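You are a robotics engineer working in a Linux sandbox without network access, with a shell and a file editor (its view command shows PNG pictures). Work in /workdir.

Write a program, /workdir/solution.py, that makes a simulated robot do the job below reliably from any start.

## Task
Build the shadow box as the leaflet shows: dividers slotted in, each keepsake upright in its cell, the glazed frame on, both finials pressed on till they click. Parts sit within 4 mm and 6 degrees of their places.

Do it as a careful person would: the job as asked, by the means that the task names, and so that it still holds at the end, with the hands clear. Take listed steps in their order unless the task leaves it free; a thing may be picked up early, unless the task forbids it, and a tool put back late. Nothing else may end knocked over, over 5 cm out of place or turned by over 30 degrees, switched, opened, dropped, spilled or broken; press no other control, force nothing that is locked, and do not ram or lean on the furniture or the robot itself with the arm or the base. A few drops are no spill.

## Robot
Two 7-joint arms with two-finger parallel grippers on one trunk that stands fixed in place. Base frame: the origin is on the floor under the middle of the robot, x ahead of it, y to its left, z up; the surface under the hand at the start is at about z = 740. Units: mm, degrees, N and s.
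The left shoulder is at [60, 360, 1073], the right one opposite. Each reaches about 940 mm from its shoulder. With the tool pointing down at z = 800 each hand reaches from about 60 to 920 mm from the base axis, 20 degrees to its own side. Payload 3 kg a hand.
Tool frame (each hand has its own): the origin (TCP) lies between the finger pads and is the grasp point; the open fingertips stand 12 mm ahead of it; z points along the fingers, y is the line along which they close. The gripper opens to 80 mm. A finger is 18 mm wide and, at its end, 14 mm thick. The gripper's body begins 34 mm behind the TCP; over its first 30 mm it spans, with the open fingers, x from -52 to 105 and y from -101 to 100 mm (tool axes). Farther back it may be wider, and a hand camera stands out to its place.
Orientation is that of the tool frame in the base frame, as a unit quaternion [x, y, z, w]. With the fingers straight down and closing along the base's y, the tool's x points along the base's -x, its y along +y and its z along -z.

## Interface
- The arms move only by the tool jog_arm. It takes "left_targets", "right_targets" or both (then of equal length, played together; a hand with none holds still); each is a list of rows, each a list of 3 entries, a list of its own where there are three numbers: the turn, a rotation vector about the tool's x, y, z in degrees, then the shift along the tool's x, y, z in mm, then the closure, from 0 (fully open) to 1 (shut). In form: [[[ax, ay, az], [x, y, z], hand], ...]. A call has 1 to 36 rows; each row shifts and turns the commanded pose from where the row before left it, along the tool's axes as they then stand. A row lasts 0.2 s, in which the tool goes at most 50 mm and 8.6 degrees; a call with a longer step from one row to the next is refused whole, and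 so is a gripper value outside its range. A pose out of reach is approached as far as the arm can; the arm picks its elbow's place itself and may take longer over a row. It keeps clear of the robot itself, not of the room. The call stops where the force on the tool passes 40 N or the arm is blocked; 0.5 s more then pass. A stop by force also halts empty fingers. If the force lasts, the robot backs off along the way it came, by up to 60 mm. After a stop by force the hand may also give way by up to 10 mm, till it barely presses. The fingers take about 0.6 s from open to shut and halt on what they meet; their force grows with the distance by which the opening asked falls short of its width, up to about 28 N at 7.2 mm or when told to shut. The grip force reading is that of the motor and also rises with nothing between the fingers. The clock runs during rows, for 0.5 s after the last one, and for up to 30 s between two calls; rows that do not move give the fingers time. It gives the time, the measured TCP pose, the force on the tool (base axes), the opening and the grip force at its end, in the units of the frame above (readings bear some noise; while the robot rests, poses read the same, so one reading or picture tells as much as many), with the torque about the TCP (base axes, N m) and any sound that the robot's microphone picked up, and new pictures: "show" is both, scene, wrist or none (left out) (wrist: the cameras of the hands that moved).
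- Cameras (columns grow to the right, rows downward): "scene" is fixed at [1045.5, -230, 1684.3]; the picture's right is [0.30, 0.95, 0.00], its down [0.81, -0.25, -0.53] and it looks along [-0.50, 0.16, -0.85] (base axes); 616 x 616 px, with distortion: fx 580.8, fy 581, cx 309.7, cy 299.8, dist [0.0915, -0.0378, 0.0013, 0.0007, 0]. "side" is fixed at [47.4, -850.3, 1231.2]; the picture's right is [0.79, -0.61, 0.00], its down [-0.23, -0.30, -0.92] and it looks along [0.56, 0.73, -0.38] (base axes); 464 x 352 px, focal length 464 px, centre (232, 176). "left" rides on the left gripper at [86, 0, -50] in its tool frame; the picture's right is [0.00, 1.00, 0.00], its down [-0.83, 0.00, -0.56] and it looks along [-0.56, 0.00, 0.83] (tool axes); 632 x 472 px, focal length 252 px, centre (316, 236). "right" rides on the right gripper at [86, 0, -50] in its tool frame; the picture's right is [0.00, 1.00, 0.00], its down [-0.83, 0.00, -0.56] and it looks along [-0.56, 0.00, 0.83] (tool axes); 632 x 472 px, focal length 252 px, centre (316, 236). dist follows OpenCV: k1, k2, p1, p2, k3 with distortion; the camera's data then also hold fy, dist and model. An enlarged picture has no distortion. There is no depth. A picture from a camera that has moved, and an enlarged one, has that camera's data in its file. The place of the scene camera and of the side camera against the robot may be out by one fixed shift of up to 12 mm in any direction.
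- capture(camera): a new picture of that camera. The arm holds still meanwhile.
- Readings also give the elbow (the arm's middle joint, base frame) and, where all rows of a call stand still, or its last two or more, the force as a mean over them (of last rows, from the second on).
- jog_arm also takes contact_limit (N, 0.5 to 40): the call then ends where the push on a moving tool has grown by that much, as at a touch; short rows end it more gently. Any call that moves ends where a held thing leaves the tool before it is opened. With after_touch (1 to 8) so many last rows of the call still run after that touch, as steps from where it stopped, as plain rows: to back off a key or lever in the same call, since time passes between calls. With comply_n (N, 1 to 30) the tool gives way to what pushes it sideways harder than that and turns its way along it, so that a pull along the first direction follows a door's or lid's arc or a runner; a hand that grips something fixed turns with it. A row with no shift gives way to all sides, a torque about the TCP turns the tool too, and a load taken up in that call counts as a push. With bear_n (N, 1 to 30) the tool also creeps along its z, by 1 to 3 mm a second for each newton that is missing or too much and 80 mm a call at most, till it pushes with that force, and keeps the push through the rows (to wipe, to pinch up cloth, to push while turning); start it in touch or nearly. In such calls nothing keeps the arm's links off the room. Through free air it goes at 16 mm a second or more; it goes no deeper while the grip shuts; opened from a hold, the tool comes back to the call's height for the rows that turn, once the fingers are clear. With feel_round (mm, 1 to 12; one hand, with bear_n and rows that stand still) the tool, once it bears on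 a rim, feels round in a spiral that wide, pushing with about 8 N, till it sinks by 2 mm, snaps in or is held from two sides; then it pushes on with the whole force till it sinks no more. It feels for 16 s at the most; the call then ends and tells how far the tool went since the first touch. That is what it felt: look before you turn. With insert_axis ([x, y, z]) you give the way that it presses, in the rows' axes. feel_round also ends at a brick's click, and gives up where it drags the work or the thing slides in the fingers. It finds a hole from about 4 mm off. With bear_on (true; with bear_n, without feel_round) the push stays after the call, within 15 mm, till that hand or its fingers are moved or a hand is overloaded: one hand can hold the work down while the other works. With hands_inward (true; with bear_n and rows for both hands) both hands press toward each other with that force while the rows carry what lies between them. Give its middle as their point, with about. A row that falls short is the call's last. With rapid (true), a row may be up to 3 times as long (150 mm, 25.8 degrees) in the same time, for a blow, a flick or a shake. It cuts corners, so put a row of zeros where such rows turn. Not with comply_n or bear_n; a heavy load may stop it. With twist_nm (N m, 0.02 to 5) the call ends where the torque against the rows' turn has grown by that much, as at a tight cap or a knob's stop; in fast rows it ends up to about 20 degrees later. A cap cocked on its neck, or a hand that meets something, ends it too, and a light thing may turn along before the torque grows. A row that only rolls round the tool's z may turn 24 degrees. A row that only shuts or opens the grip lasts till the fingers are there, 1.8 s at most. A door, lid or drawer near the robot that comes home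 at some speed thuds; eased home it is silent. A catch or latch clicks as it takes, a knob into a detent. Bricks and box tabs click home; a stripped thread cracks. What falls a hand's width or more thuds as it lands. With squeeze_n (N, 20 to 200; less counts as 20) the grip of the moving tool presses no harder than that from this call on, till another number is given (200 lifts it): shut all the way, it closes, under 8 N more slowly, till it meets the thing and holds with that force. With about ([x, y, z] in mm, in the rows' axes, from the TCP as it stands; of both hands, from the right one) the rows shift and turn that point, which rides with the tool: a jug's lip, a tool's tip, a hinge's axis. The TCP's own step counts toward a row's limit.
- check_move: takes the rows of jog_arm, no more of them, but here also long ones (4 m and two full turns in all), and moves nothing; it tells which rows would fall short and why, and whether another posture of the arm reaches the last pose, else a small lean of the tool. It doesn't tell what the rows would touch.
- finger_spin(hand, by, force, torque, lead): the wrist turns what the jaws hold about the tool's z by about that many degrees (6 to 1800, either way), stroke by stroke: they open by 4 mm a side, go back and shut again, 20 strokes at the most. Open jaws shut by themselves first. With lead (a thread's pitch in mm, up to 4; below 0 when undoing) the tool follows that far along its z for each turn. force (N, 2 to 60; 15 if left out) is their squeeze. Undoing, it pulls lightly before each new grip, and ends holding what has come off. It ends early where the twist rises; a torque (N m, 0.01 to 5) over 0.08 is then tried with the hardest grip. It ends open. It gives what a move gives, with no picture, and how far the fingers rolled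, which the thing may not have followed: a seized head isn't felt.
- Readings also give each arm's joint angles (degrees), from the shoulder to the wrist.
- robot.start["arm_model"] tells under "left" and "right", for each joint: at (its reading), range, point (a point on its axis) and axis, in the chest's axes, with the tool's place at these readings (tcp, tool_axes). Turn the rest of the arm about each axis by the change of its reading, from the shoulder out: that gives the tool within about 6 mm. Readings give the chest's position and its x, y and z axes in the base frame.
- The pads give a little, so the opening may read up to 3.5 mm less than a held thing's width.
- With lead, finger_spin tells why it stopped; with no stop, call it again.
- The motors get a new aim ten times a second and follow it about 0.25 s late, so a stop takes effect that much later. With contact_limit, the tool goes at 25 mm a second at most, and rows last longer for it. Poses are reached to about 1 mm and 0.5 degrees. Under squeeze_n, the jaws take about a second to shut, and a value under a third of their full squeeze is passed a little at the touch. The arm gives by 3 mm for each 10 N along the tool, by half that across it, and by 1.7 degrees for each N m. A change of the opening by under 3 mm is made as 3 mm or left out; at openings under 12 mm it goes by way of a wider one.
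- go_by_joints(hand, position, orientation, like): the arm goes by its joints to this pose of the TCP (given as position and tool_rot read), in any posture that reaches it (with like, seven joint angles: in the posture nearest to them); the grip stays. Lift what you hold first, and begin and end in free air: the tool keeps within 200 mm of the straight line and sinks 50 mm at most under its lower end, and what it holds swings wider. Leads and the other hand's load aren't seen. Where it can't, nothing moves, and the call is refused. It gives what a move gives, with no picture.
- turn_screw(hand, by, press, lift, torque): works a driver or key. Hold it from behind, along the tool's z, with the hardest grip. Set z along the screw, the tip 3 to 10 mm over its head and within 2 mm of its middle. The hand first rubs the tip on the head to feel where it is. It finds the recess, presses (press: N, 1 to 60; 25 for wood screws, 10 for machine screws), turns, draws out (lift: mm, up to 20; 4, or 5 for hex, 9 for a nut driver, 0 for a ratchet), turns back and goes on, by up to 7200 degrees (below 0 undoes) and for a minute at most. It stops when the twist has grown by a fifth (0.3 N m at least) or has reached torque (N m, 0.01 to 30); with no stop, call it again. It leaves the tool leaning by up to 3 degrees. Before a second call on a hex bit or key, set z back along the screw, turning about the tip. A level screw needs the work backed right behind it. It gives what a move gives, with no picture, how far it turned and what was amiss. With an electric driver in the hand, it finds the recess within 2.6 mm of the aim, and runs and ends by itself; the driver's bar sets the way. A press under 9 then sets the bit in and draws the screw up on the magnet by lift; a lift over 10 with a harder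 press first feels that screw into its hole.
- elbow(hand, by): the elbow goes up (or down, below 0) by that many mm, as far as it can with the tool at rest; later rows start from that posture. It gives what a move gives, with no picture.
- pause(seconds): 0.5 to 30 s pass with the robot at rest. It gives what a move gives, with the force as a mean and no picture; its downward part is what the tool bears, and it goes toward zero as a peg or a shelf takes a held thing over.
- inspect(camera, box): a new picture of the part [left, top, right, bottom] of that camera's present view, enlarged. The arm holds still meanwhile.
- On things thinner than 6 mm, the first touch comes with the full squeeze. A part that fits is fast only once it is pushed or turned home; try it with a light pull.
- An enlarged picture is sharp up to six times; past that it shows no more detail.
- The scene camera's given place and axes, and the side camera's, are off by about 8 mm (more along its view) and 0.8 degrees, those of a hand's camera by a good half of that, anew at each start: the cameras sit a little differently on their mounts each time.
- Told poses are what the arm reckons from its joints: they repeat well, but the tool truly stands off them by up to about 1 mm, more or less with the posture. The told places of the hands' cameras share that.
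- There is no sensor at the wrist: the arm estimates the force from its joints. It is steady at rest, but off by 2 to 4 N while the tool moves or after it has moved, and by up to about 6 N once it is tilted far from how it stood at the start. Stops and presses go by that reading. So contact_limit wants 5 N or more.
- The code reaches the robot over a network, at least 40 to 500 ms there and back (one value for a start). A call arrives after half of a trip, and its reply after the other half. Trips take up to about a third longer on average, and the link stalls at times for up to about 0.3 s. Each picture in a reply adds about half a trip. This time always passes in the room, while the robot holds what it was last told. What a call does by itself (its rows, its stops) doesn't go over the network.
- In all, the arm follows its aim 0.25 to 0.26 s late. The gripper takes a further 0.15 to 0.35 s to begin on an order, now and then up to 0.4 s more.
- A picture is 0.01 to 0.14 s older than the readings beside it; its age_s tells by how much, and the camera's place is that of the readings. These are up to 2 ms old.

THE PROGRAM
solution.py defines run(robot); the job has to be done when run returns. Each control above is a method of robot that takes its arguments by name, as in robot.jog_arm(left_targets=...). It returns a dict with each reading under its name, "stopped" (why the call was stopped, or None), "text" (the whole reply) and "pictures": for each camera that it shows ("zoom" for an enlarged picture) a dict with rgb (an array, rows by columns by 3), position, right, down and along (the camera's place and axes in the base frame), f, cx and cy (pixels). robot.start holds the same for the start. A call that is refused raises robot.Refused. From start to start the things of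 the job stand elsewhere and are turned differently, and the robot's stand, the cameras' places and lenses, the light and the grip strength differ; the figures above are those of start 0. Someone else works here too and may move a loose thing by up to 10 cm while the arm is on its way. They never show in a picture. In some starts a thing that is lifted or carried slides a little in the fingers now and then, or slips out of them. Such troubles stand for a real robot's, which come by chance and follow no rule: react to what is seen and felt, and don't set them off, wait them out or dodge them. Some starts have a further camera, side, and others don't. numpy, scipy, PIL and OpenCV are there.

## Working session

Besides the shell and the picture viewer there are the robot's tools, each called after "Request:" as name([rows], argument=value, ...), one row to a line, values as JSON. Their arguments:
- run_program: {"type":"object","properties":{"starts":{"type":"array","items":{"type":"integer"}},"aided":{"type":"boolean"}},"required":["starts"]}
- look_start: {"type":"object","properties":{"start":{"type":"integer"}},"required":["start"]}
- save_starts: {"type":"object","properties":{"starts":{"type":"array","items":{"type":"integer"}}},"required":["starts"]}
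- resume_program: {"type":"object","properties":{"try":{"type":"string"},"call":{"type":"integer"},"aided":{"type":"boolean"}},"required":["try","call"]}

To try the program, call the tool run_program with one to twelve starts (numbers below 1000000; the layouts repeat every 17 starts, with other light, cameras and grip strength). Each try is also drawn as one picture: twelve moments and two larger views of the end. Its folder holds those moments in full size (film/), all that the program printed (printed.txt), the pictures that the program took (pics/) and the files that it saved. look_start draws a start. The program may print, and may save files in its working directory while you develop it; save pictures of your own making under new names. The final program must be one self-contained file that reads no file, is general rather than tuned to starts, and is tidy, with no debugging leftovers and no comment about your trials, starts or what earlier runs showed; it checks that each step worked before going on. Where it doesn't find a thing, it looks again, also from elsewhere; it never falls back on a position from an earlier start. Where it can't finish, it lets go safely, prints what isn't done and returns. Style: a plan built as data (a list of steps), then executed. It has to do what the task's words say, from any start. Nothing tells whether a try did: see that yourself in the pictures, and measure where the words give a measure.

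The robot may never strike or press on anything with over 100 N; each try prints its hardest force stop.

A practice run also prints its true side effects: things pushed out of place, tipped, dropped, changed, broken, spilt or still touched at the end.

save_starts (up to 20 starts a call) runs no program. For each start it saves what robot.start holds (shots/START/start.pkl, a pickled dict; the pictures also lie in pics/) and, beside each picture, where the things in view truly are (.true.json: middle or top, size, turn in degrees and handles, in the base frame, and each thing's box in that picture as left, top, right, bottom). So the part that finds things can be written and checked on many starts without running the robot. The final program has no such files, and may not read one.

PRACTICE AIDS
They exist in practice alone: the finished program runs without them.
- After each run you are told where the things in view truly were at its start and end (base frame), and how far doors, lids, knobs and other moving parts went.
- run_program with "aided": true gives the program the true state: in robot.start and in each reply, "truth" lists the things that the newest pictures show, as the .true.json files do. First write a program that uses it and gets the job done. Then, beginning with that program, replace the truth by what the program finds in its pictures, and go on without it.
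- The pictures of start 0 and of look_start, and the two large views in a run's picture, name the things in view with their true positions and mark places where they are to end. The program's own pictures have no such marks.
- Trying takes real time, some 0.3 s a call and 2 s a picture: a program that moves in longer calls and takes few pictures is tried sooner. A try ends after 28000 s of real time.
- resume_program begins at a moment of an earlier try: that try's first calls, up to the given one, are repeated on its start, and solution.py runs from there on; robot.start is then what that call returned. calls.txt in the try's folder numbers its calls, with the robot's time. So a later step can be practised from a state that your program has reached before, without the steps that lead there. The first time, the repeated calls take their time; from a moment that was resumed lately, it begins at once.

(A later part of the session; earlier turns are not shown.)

View /tmp/line_063_start220.png

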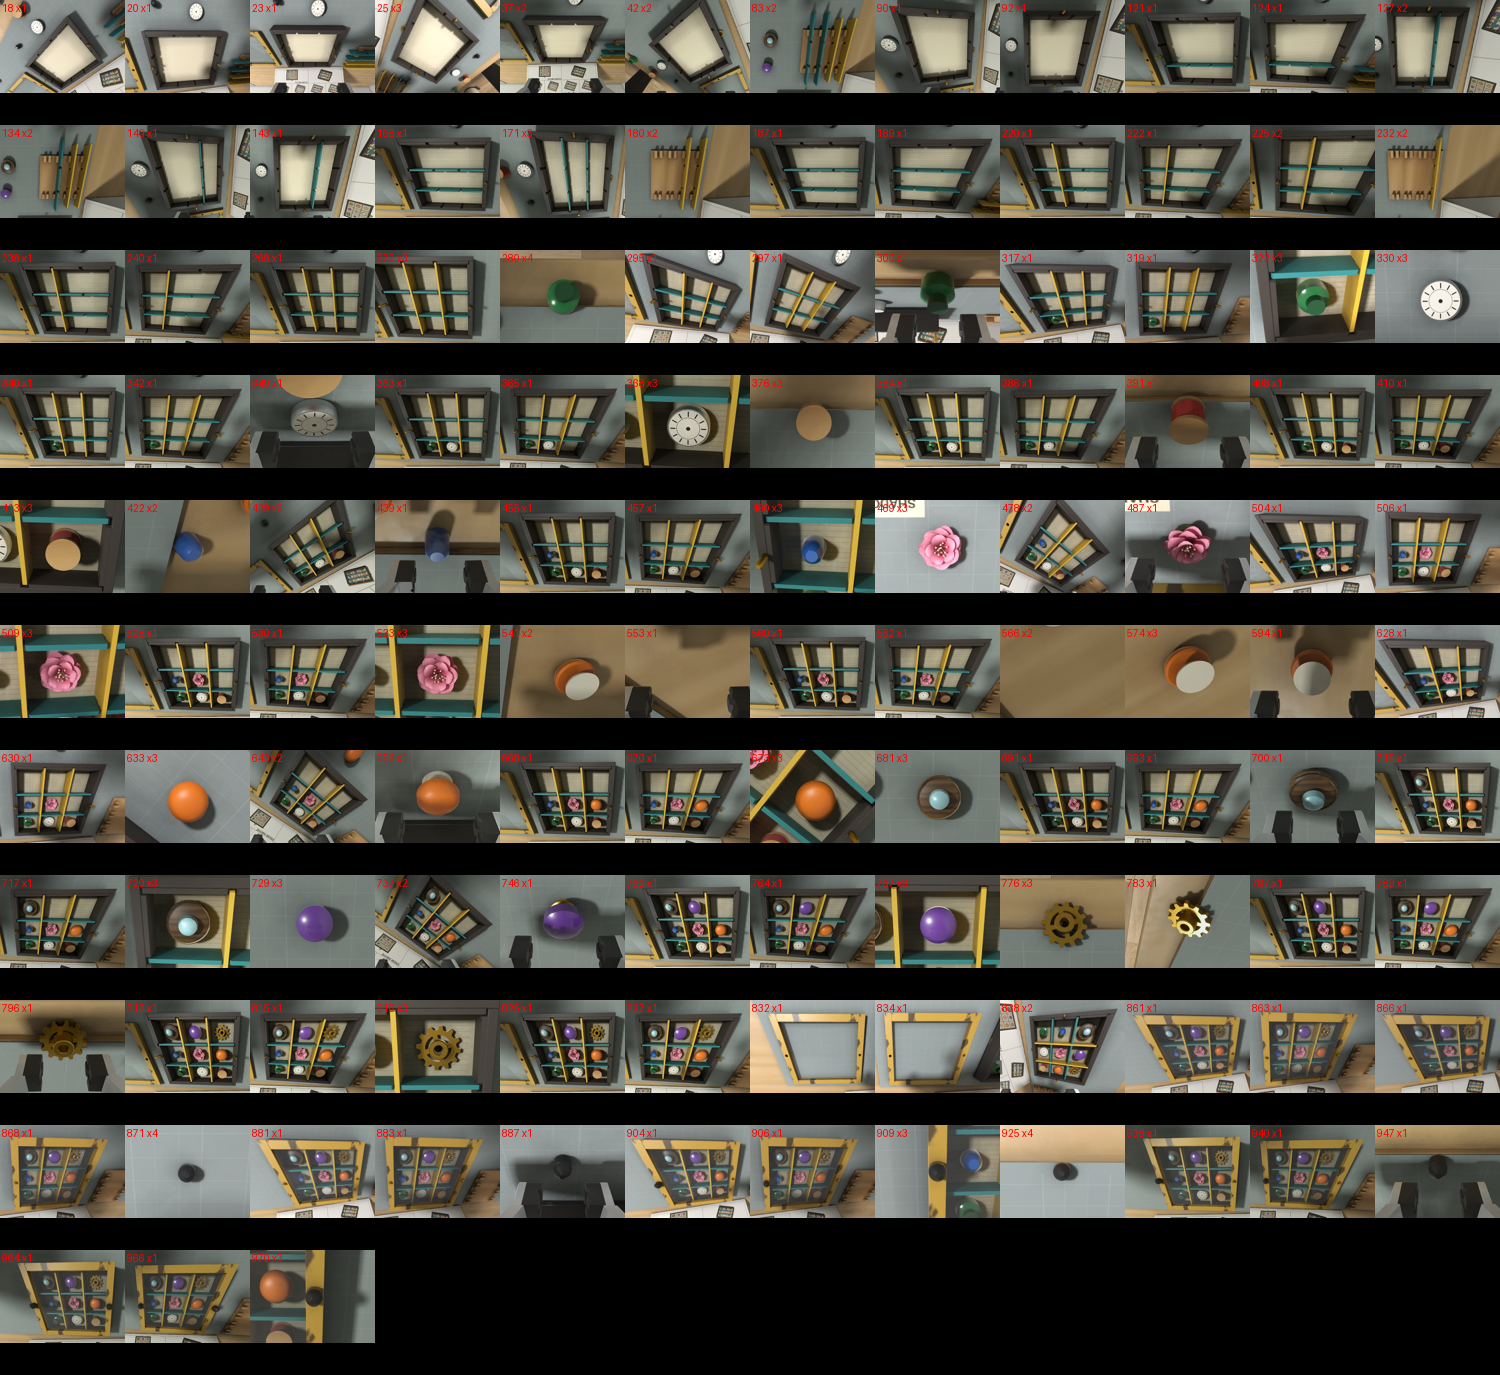

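```bash
cd /workdir; head -330 src/p9*.py
```

```text
# ---------------------------------------------------------------- building

ATTEMPTS = 12   # moves and checks that one step may take
AMENDMENTS = 4  # times that keepsakes are put right again
TOUCH = 7       # N at which a hand that feels its way stops
GIVE = 1.8      # by how much arm and pads yield before a thing slides


class Builder(Surveyor):
    """Carries out the steps. Each action moves the work on by one stage and tells if it is done."""

    def __init__(self, robot):
        super().__init__(robot)
        self.todo, self.amendments = list(PLAN), 0

    def build(self):
        self.get_bearings()
        while self.todo:
            self.carry_out(self.todo[0])
            done = self.todo.pop(0)
            if any(step.action == 'lay_on' for step in (done, *self.todo[:1])):
                self.amend()

    def carry_out(self, step):
        scene = self.scene
        goal = (scene.case.pose @ step.place).p
        free = [part for part in scene.parts if part.kind is step.kind and not part.place]
        thing = min(free, key=lambda part: np.linalg.norm(part.middle - goal) if part.pose else np.inf)
        reason, setbacks = 'it did not come to rest in its place', 0
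        for attempt in range(ATTEMPTS):
            try:
                if attempt and not self.covered():
                    self.examine(scene.landmark)
                self.examine(thing, 40 * (setbacks % 3))
                if getattr(self, step.action)(thing, step.place):
                    if step in PLAN:
                        thing.pose, thing.place = scene.case.pose @ step.place, step.place
                    return
            except Setback as setback:
                reason, setbacks = str(setback), setbacks + 1
                self.let_go()
                thing.astray = True
        raise Setback(reason)

    def amend(self):
        """Just before and after the frame goes on: add the steps that bring shifted keepsakes back."""
        scene, frame = self.scene, self.scene.frame
        self.examine(scene.landmark)
        cells = [(step, part) for step, part in zip(PLAN, scene.parts) if step.action == 'stand_in']
        shifts = np.array([self.shift_of(part, scene.landmark.views) for _, part in cells])
        if frame.place:     # a small shift of them all is the frame's play on its pegs
            shifts -= np.clip(np.median(shifts, 0), -1.2, 1.2)
        strays = [(step, part) for (step, part), shift in zip(cells, shifts) if np.linalg.norm(shift) > 3
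                  and not (self.look_closely(part, 0) and self.stands(part, step.place, 3))]
        if not strays or self.amendments == AMENDMENTS:
            return
        self.amendments += 1
        steps = [step for step, _ in strays]
        for _, part in strays:
            part.place = None
        if frame.place:
            frame.place, home = None, scene.case.pose.inverse @ frame.home
            steps = [Step('take_off', FRAME, *home.p.round(), home.yaw), *steps, PLAN[scene.parts.index(frame)]]
        self.todo[:0] = steps

    def covered(self):
        """Whether the case lies under a frame that is not yet known to be seated."""
        case, frame = self.scene.case, self.scene.frame
        return frame.pose and not frame.place and np.linalg.norm(frame.pose.p - case.pose.p) < 80

    # ------------------------------------------------------------ the leaflet's actions

    def slot_in(self, divider, place):
        """Being longer than the hollow, a divider stands on the floor only if it is in its slots."""
        aside, above = self.misplacement(divider, place)
        if aside < 6 and above < 2.5:
            return True
        self.transfer(divider, place)
        return False

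    def stand_in(self, keepsake, place):
        if self.stands(keepsake, place, 2.5):
            return True
        if self.stands(keepsake, place, 18) and not self.plan(keepsake, place):
            self.slide(keepsake, (self.scene.case.pose @ place).p)
        else:
            self.transfer(keepsake, place)
        return False

    def lay_on(self, frame, place):
        """Only with both pegs through its holes does the frame lie flat on the rim."""
        aside, above = self.misplacement(frame, place)
        if aside > 10 or above > 2.5:
            self.transfer(frame, place)
            return False
        goal = self.scene.case.pose @ place
        frame.place = place
        self.scene.update(frame, Pose.level(*frame.pose.p[:2], goal.p[2], wrapped(frame.pose.yaw, goal.yaw, 180)))
        return True

    def take_off(self, frame, place):
        if not self.covered():
            return True
        self.transfer(frame, place)
        return False

    def press_on(self, finial, place):
        aside, above = self.misplacement(finial, place)
        if aside > 6 or above > 4:
            self.transfer(finial, place)
            return False
        if not finial.clicked:
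            finial.pose = Pose((self.scene.case.pose @ place).p)
            arm = self.touch(finial, Planner(self.scene, finial).presses(self.arms))
            clicks = arm.clicks
            for force in (20, 26, 30):
                if arm.clicks == clicks:
                    arm.move(arm.aim, rest=10, bear_n=force)
            self.back_off(arm)
            finial.clicked, finial.presses = arm.clicks > clicks, finial.presses + 1
        if not finial.clicked and finial.presses == 3:
            print('A finial is on its peg and pressed hard, but no click was heard.')
            return True
        return finial.clicked

    def stands(self, keepsake, place, tolerance):
        aside, above = self.misplacement(keepsake, place)
        return aside < tolerance and above < 3 and keepsake.pose.tilt < 12

    def misplacement(self, thing, place):
        """By how much the thing is beside and above its place."""
        goal, kind = self.scene.case.pose @ place, thing.kind
        points = kind.hull if kind.solids else kind.middle[None]
        offsets = min(((thing.pose @ symmetry)(points) - goal(points) for symmetry in kind.turns),
                      key=np.linalg.norm)
        return np.linalg.norm(offsets[:, :2], axis=1).max(), np.abs(offsets[:, 2]).max()

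    # ------------------------------------------------------------ from one place to another

    def feasible(self, transfer):
        """Whether the arms can follow the whole way."""
        arm = transfer.arm
        self.make_way_for(arm)
        way = [*self.way(arm, transfer.approach), transfer.pick, *self.way(arm, transfer.put, transfer.pick)]
        return arm.can_follow(way) and (not transfer.handed or self.feasible(transfer.handed))

    def choose(self, transfers):
        return next(filter(self.feasible, transfers[:30]), None)

    def plan(self, thing, place):
        """A transfer that takes the thing straight to its place, if there is one."""
        kind, planner = thing.kind, Planner(self.scene, thing)
        goals = [(0, self.scene.case.pose @ place @ symmetry) for symmetry in kind.turns]
        if isinstance(kind, Box):
            return (self.choose(planner.best(self.arms, kind.grips, goals))
                    or self.choose(planner.relays(self.arms, goals)))
        if thing.pose.tilt < 45:
            return self.choose(planner.best(self.arms, kind.grips, goals, range(0, 28, 2)))
        return None

    def detours(self, thing, near):
        """Lists of transfers, the most useful first, that set the thing on the mat as nearly upright as can be."""
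        kind, tilt, planner = thing.kind, thing.pose.tilt, Planner(self.scene, thing)
        if tilt < 45:
            yield planner.best(self.arms, kind.grips, planner.resting(near, [0]))
        if isinstance(kind, Round):
            if tilt > 125:
                yield planner.relays(self.arms, planner.resting(near, [0]))
            if tilt > 45:
                yield planner.best(self.arms, kind.turning_grips, planner.resting(thing.middle, range(-110, 111, 10)),
                                   range(0, 9, 2))
            yield planner.best(self.arms, planner.pinches(), planner.resting(thing.middle, [tilt]))

    def transfer(self, thing, place):
        """Bring the thing to its place, or else to a spot from where that can be done."""
        case, transfer = self.scene.case, self.plan(thing, place)
        if not transfer:
            return self.set_aside(thing, (case.pose @ place).p * (1, 0.5, 1) - X * 150)
        arm = transfer.arm
        in_case = case.pose.inverse @ transfer.put @ transfer.grip.pose.inverse
        if not self.covered():
            # The same hand, turned the same way, shares its errors between looking and placing.
            self.look_closely(self.scene.landmark, arm.attitude(transfer.put)[3], [arm])
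        self.pick_up(thing, transfer)
        self.carry(arm, case.pose @ in_case)
        if thing.kind is not FRAME:
            self.check_case(arm)
        clicks = arm.clicks
        self.set_down(arm, case.pose @ in_case, transfer.drop)
        thing.clicked = arm.clicks > clicks

    def set_aside(self, thing, near):
        transfer = next(filter(None, map(self.choose, self.detours(thing, near))), None)
        if not transfer:
            raise Setback(f'no hand can get at the {thing.kind.name}')
        goal = transfer.put @ transfer.grip.pose.inverse
        self.pick_up(thing, transfer)
        self.carry(transfer.arm, goal)
        self.set_down(transfer.arm, goal, transfer.drop)

    # ------------------------------------------------------------ taking

    def align(self, arm, goal):
        """Go to the goal, and again till the arm also reads that it is there."""
        for _ in range(4):
            error = arm.measured.inverse @ goal
            if np.linalg.norm(error(SPHERE * 50) - SPHERE * 50, axis=1).max() < 0.6:
                break
            if arm.aim is goal:
                arm.aim = arm.measured
            self.go(arm, goal, rest=3)
        arm.aim = goal

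    @staticmethod
    def feel(arm, goal):
        """Go gently to the goal or till a touch; gives how far off the goal still is."""
        arm.move(goal, pace=3, contact_limit=TOUCH)
        return np.linalg.norm(arm.measured.p - goal.p)

    @staticmethod
    def back_off(arm):
        arm.move(arm.aim.shifted(Z * 35), pace=10, rest=2)
        arm.aim = arm.measured

    def pick_up(self, thing, transfer):
        if transfer.handed:
            return self.take_over(thing, transfer)
        arm = transfer.arm
        arm.width = transfer.opening
        self.travel(arm, transfer.approach)
        self.align(arm, arm.aim)
        self.check_unmoved(thing, arm)
        self.seize(thing, transfer)
        thing.home = thing.home or thing.pose
        self.go(arm, arm.aim.shifted(Z * 20), pace=8)

    def take_over(self, thing, transfer):
        """The other hand picks the thing up and holds it out; this one takes it from there."""
        giver, arm = transfer.handed.arm, transfer.arm
        self.pick_up(thing, transfer.handed)
        self.carry(giver, transfer.pick @ transfer.grip.pose.inverse)
        self.align(giver, giver.aim)
        arm.width = transfer.opening
        try:
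            self.cross(arm, transfer.approach)
            self.align(arm, transfer.pick @ Pose(-Z * 35))
            self.seize(thing, transfer)
        except Setback:
            arm.move(transfer.approach)
            self.park(arm)
            raise
        arm.load.origin, giver.load = transfer.put, None
        giver.grip(transfer.handed.grip.width + 15)
        self.go(giver, giver.aim @ Pose(-Z * 90), pace=15)

    def seize(self, thing, transfer):
        """Feel the way to the pick and close the fingers."""
        arm, grip, name = transfer.arm, transfer.grip, thing.kind.name
        if all(self.feel(arm, transfer.pick) > 3.5 for _ in range(2)):
            raise Setback(f'the fingers met something on their way to the {name}')
        arm.grip(0)
        if abs(arm.opening - grip.width) > min(10 if grip.improvised else 3.5, grip.width / 2):
            arm.grip(transfer.opening)
            raise Setback(f'the fingers missed the {name}')
        short = transfer.pick.inverse(arm.measured.p) * (1, 0, 1)
        arm.load = Load(thing, (grip.pose @ Pose(short)).inverse, arm.measured, arm.opening)

    def check_unmoved(self, thing, arm):
        """A last glance; it is left out where a closer look has just proved it wrong."""
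        kind = thing.kind
        if thing.missed_at is not None and np.linalg.norm(thing.middle - thing.missed_at) < 2.5:
            return
        if isinstance(kind, Round):
            shift = self.shift_of(thing, [arm.look(thing.middle + SPHERE * 34)])
        elif thing.pose.tilt > 15:
            return
        else:
            pose, quality = fit_edges(kind, thing.pose, [arm.look()], 5, (2, 2, 0.01, 0.01, 0.01, 1))
            shift = pose.p - thing.pose.p if quality > 0.2 else np.inf
        if np.linalg.norm(shift) > 4:
            thing.missed_at = thing.middle
            raise Setback(f'the {kind.name} has been moved')

    # ------------------------------------------------------------ setting down

    def carry(self, arm, goal):
        """Bring the held thing high over this pose."""
        self.travel(arm, self.aloft(arm, goal @ arm.load.pose.inverse), pace=30, spin=6)
        self.check_hold(arm)

    @staticmethod
    def check_hold(arm):
        if not arm.holds():
            raise Setback(f'the {arm.load.thing.kind.name} slipped')

    def check_case(self, arm):
        landmark = self.scene.landmark
        pose, quality = fit_edges(landmark.kind, landmark.pose, [arm.look()], 5, (2, 2, 1, 0.01, 0.01, 0.7),
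                                  self.scene.guides(landmark))
        if quality < 0.2 or np.linalg.norm(pose.p - landmark.pose.p) > 4:
            raise Setback('the case has been moved')

    def set_down(self, arm, goal, drop):
        """Lower the held thing to this pose and let go."""
        thing = arm.load.thing
        seated = self.lower(arm, goal @ arm.load.pose.inverse, drop)
        self.check_hold(arm)
        if not seated:
            raise Setback(f'the {thing.kind.name} would not go down')
        self.release(arm, arm.opening + Planner.RELEASE)
        thing.pose = thing.pose.shifted(-Z * drop)

    def lower(self, arm, put, drop=0):
        """Lower the loaded hand to this pose, feeling for the way where it is stopped; tells if it got there."""
        kind = arm.load.thing.kind
        slack = 12 if isinstance(kind, Round) and kind is not FINIAL else 5
        arm.move(self.aloft(arm, put))
        self.align(arm, put.shifted(Z * {FRAME: 22, FINIAL: 11}.get(kind, 31 - drop)))
        for height in kind.catches:
            self.sway_past(arm, put.shifted(Z * height), 1.6)
        for sway in (1.6, 2.8):
            if self.feel(arm, put.shifted(-Z)) < slack:
                return True
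            self.sway_past(arm, put.at_height(arm.measured.p[2]), sway)
        return self.feel(arm, put.shifted(-Z)) < slack

    @staticmethod
    def sway_past(arm, pose, sway):
```

View /workdir/runs/063_start220/film.png

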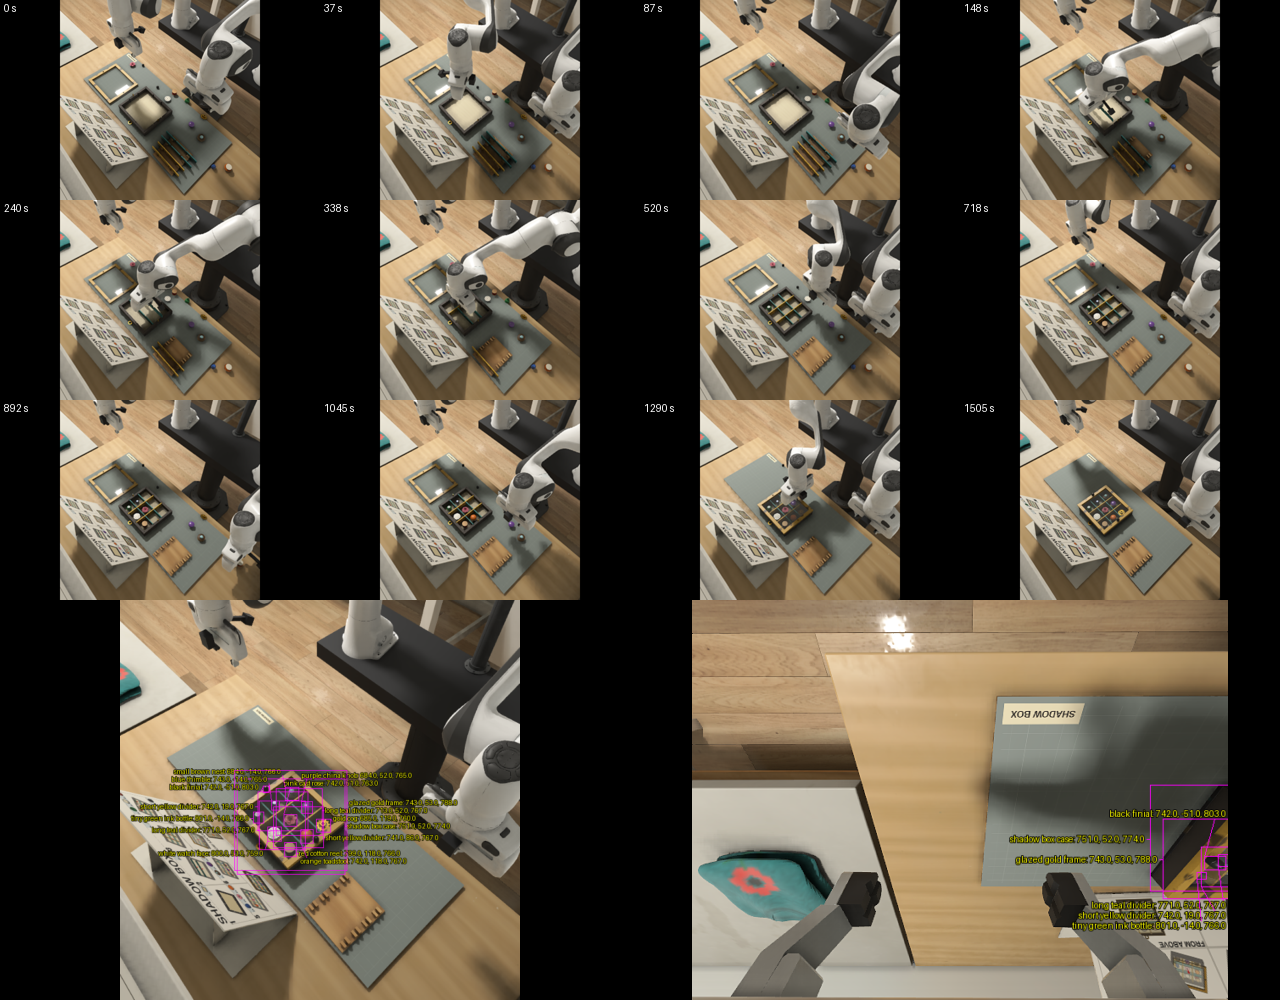

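View /workdir/runs/063_start220/pics/000_scene.png

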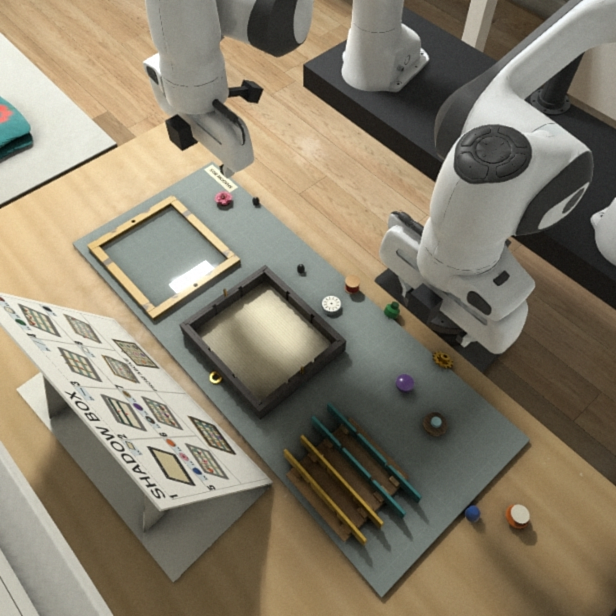

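View /tmp/line_063_start219.png

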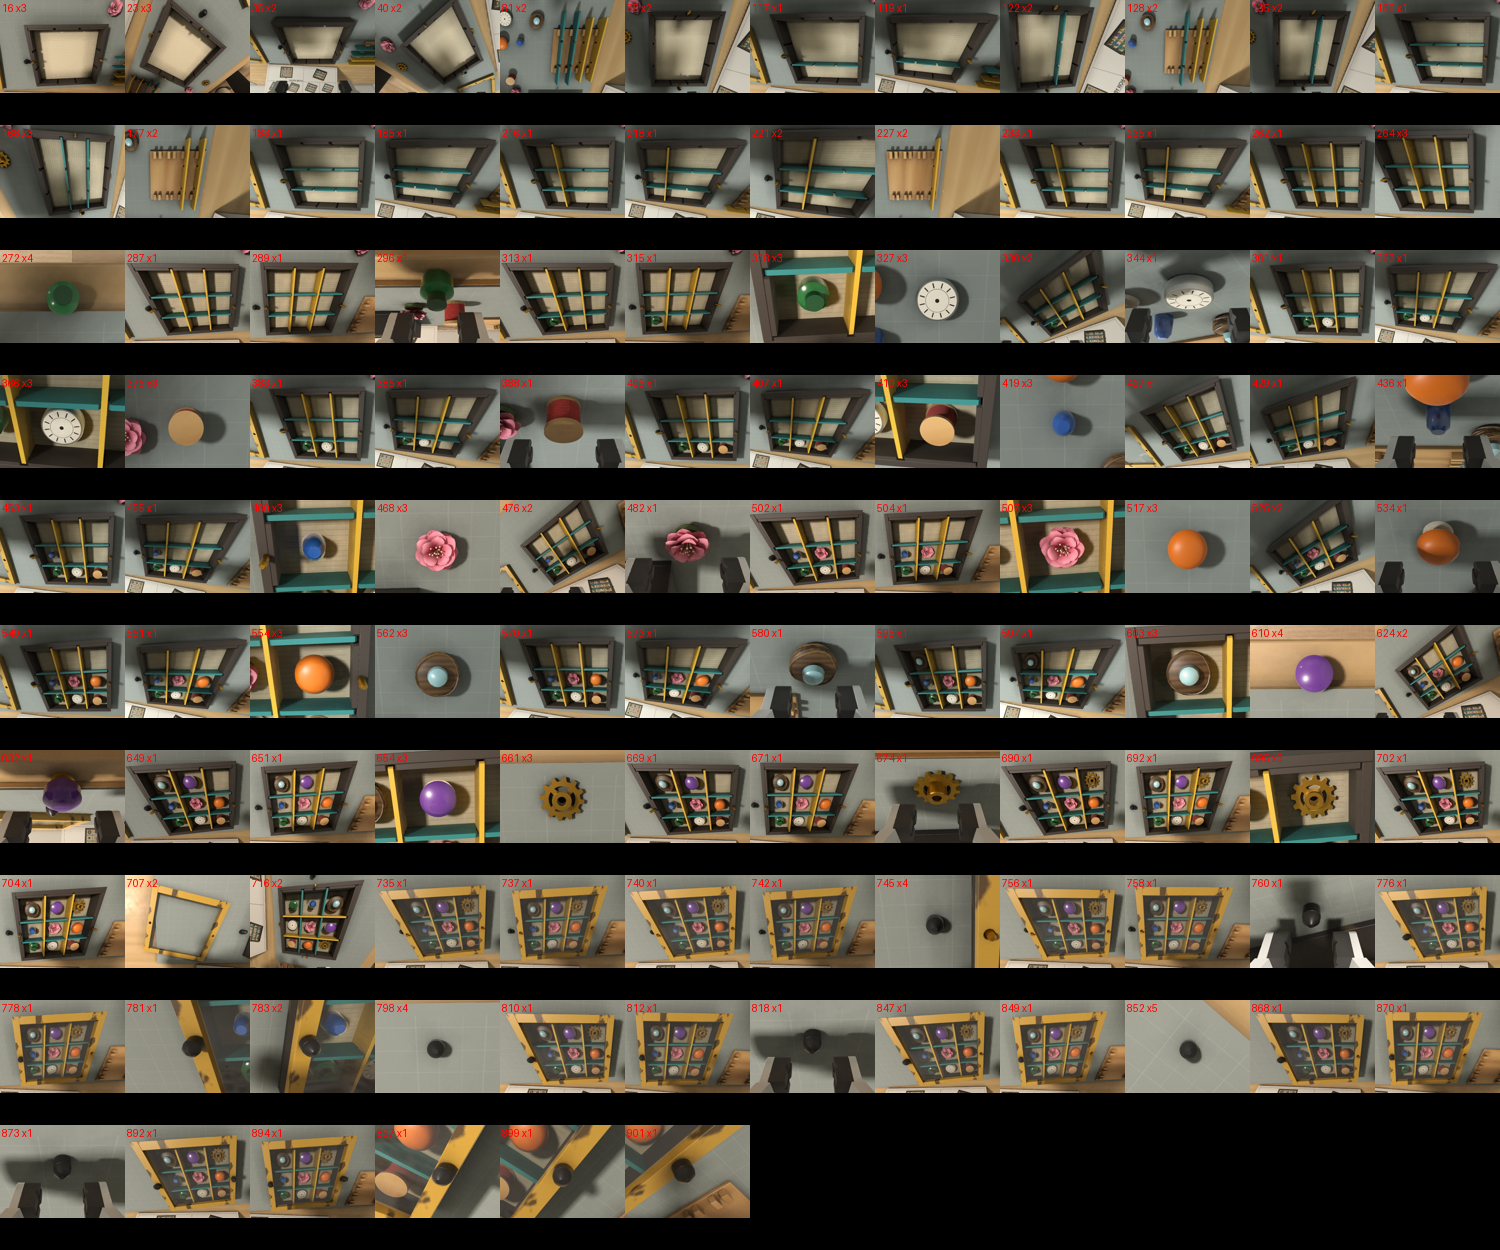

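View /tmp/line_063_start221.png

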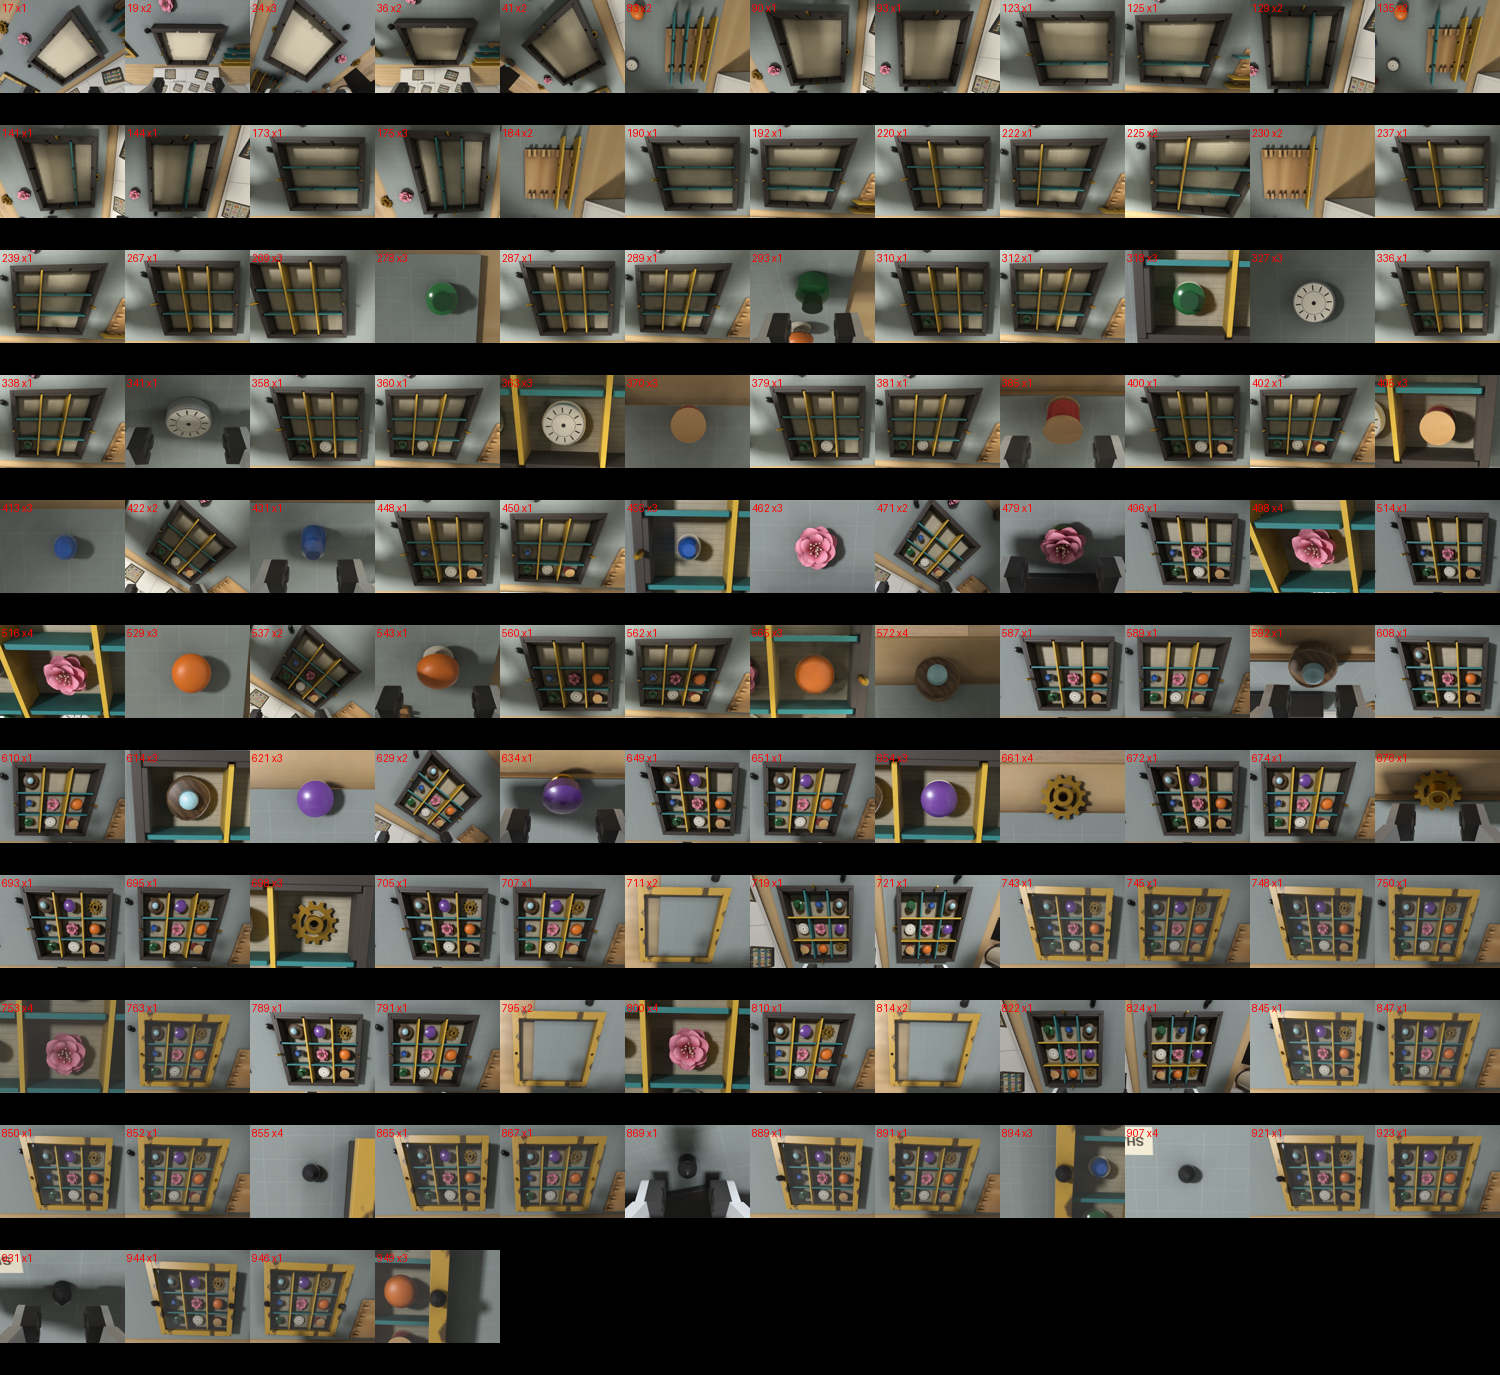

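View /tmp/line_063_start222.png

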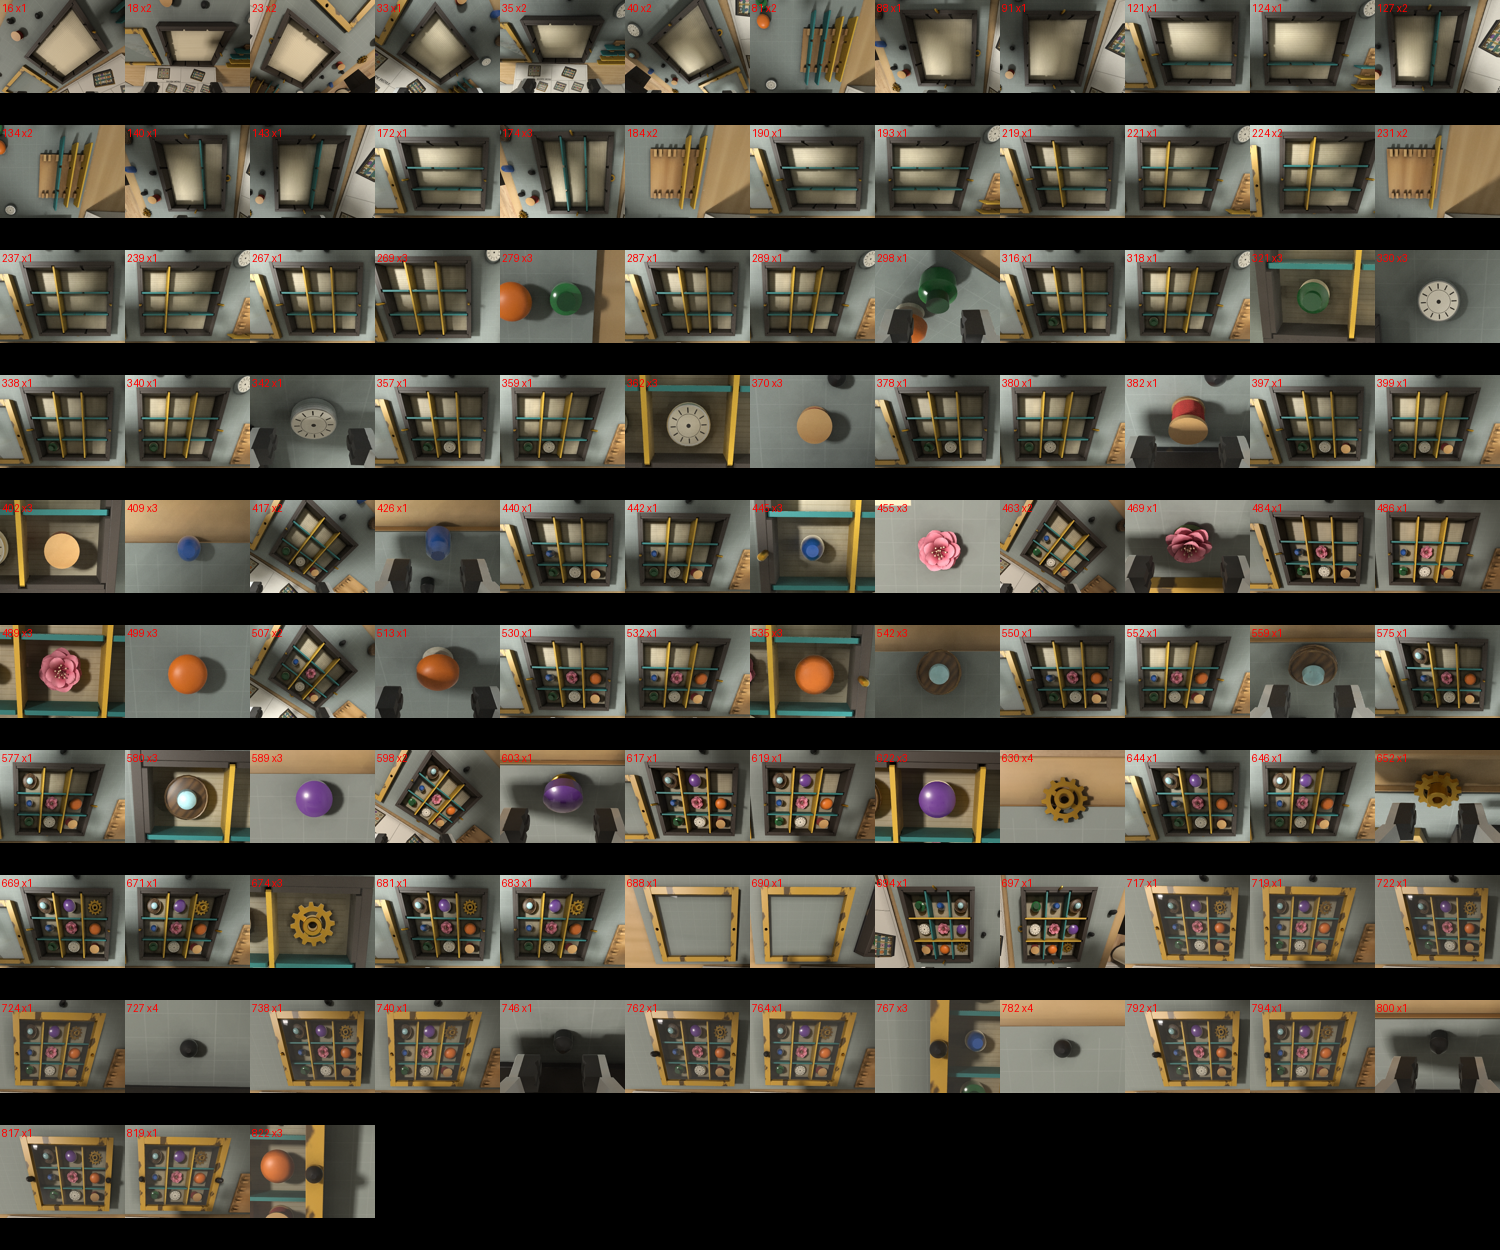

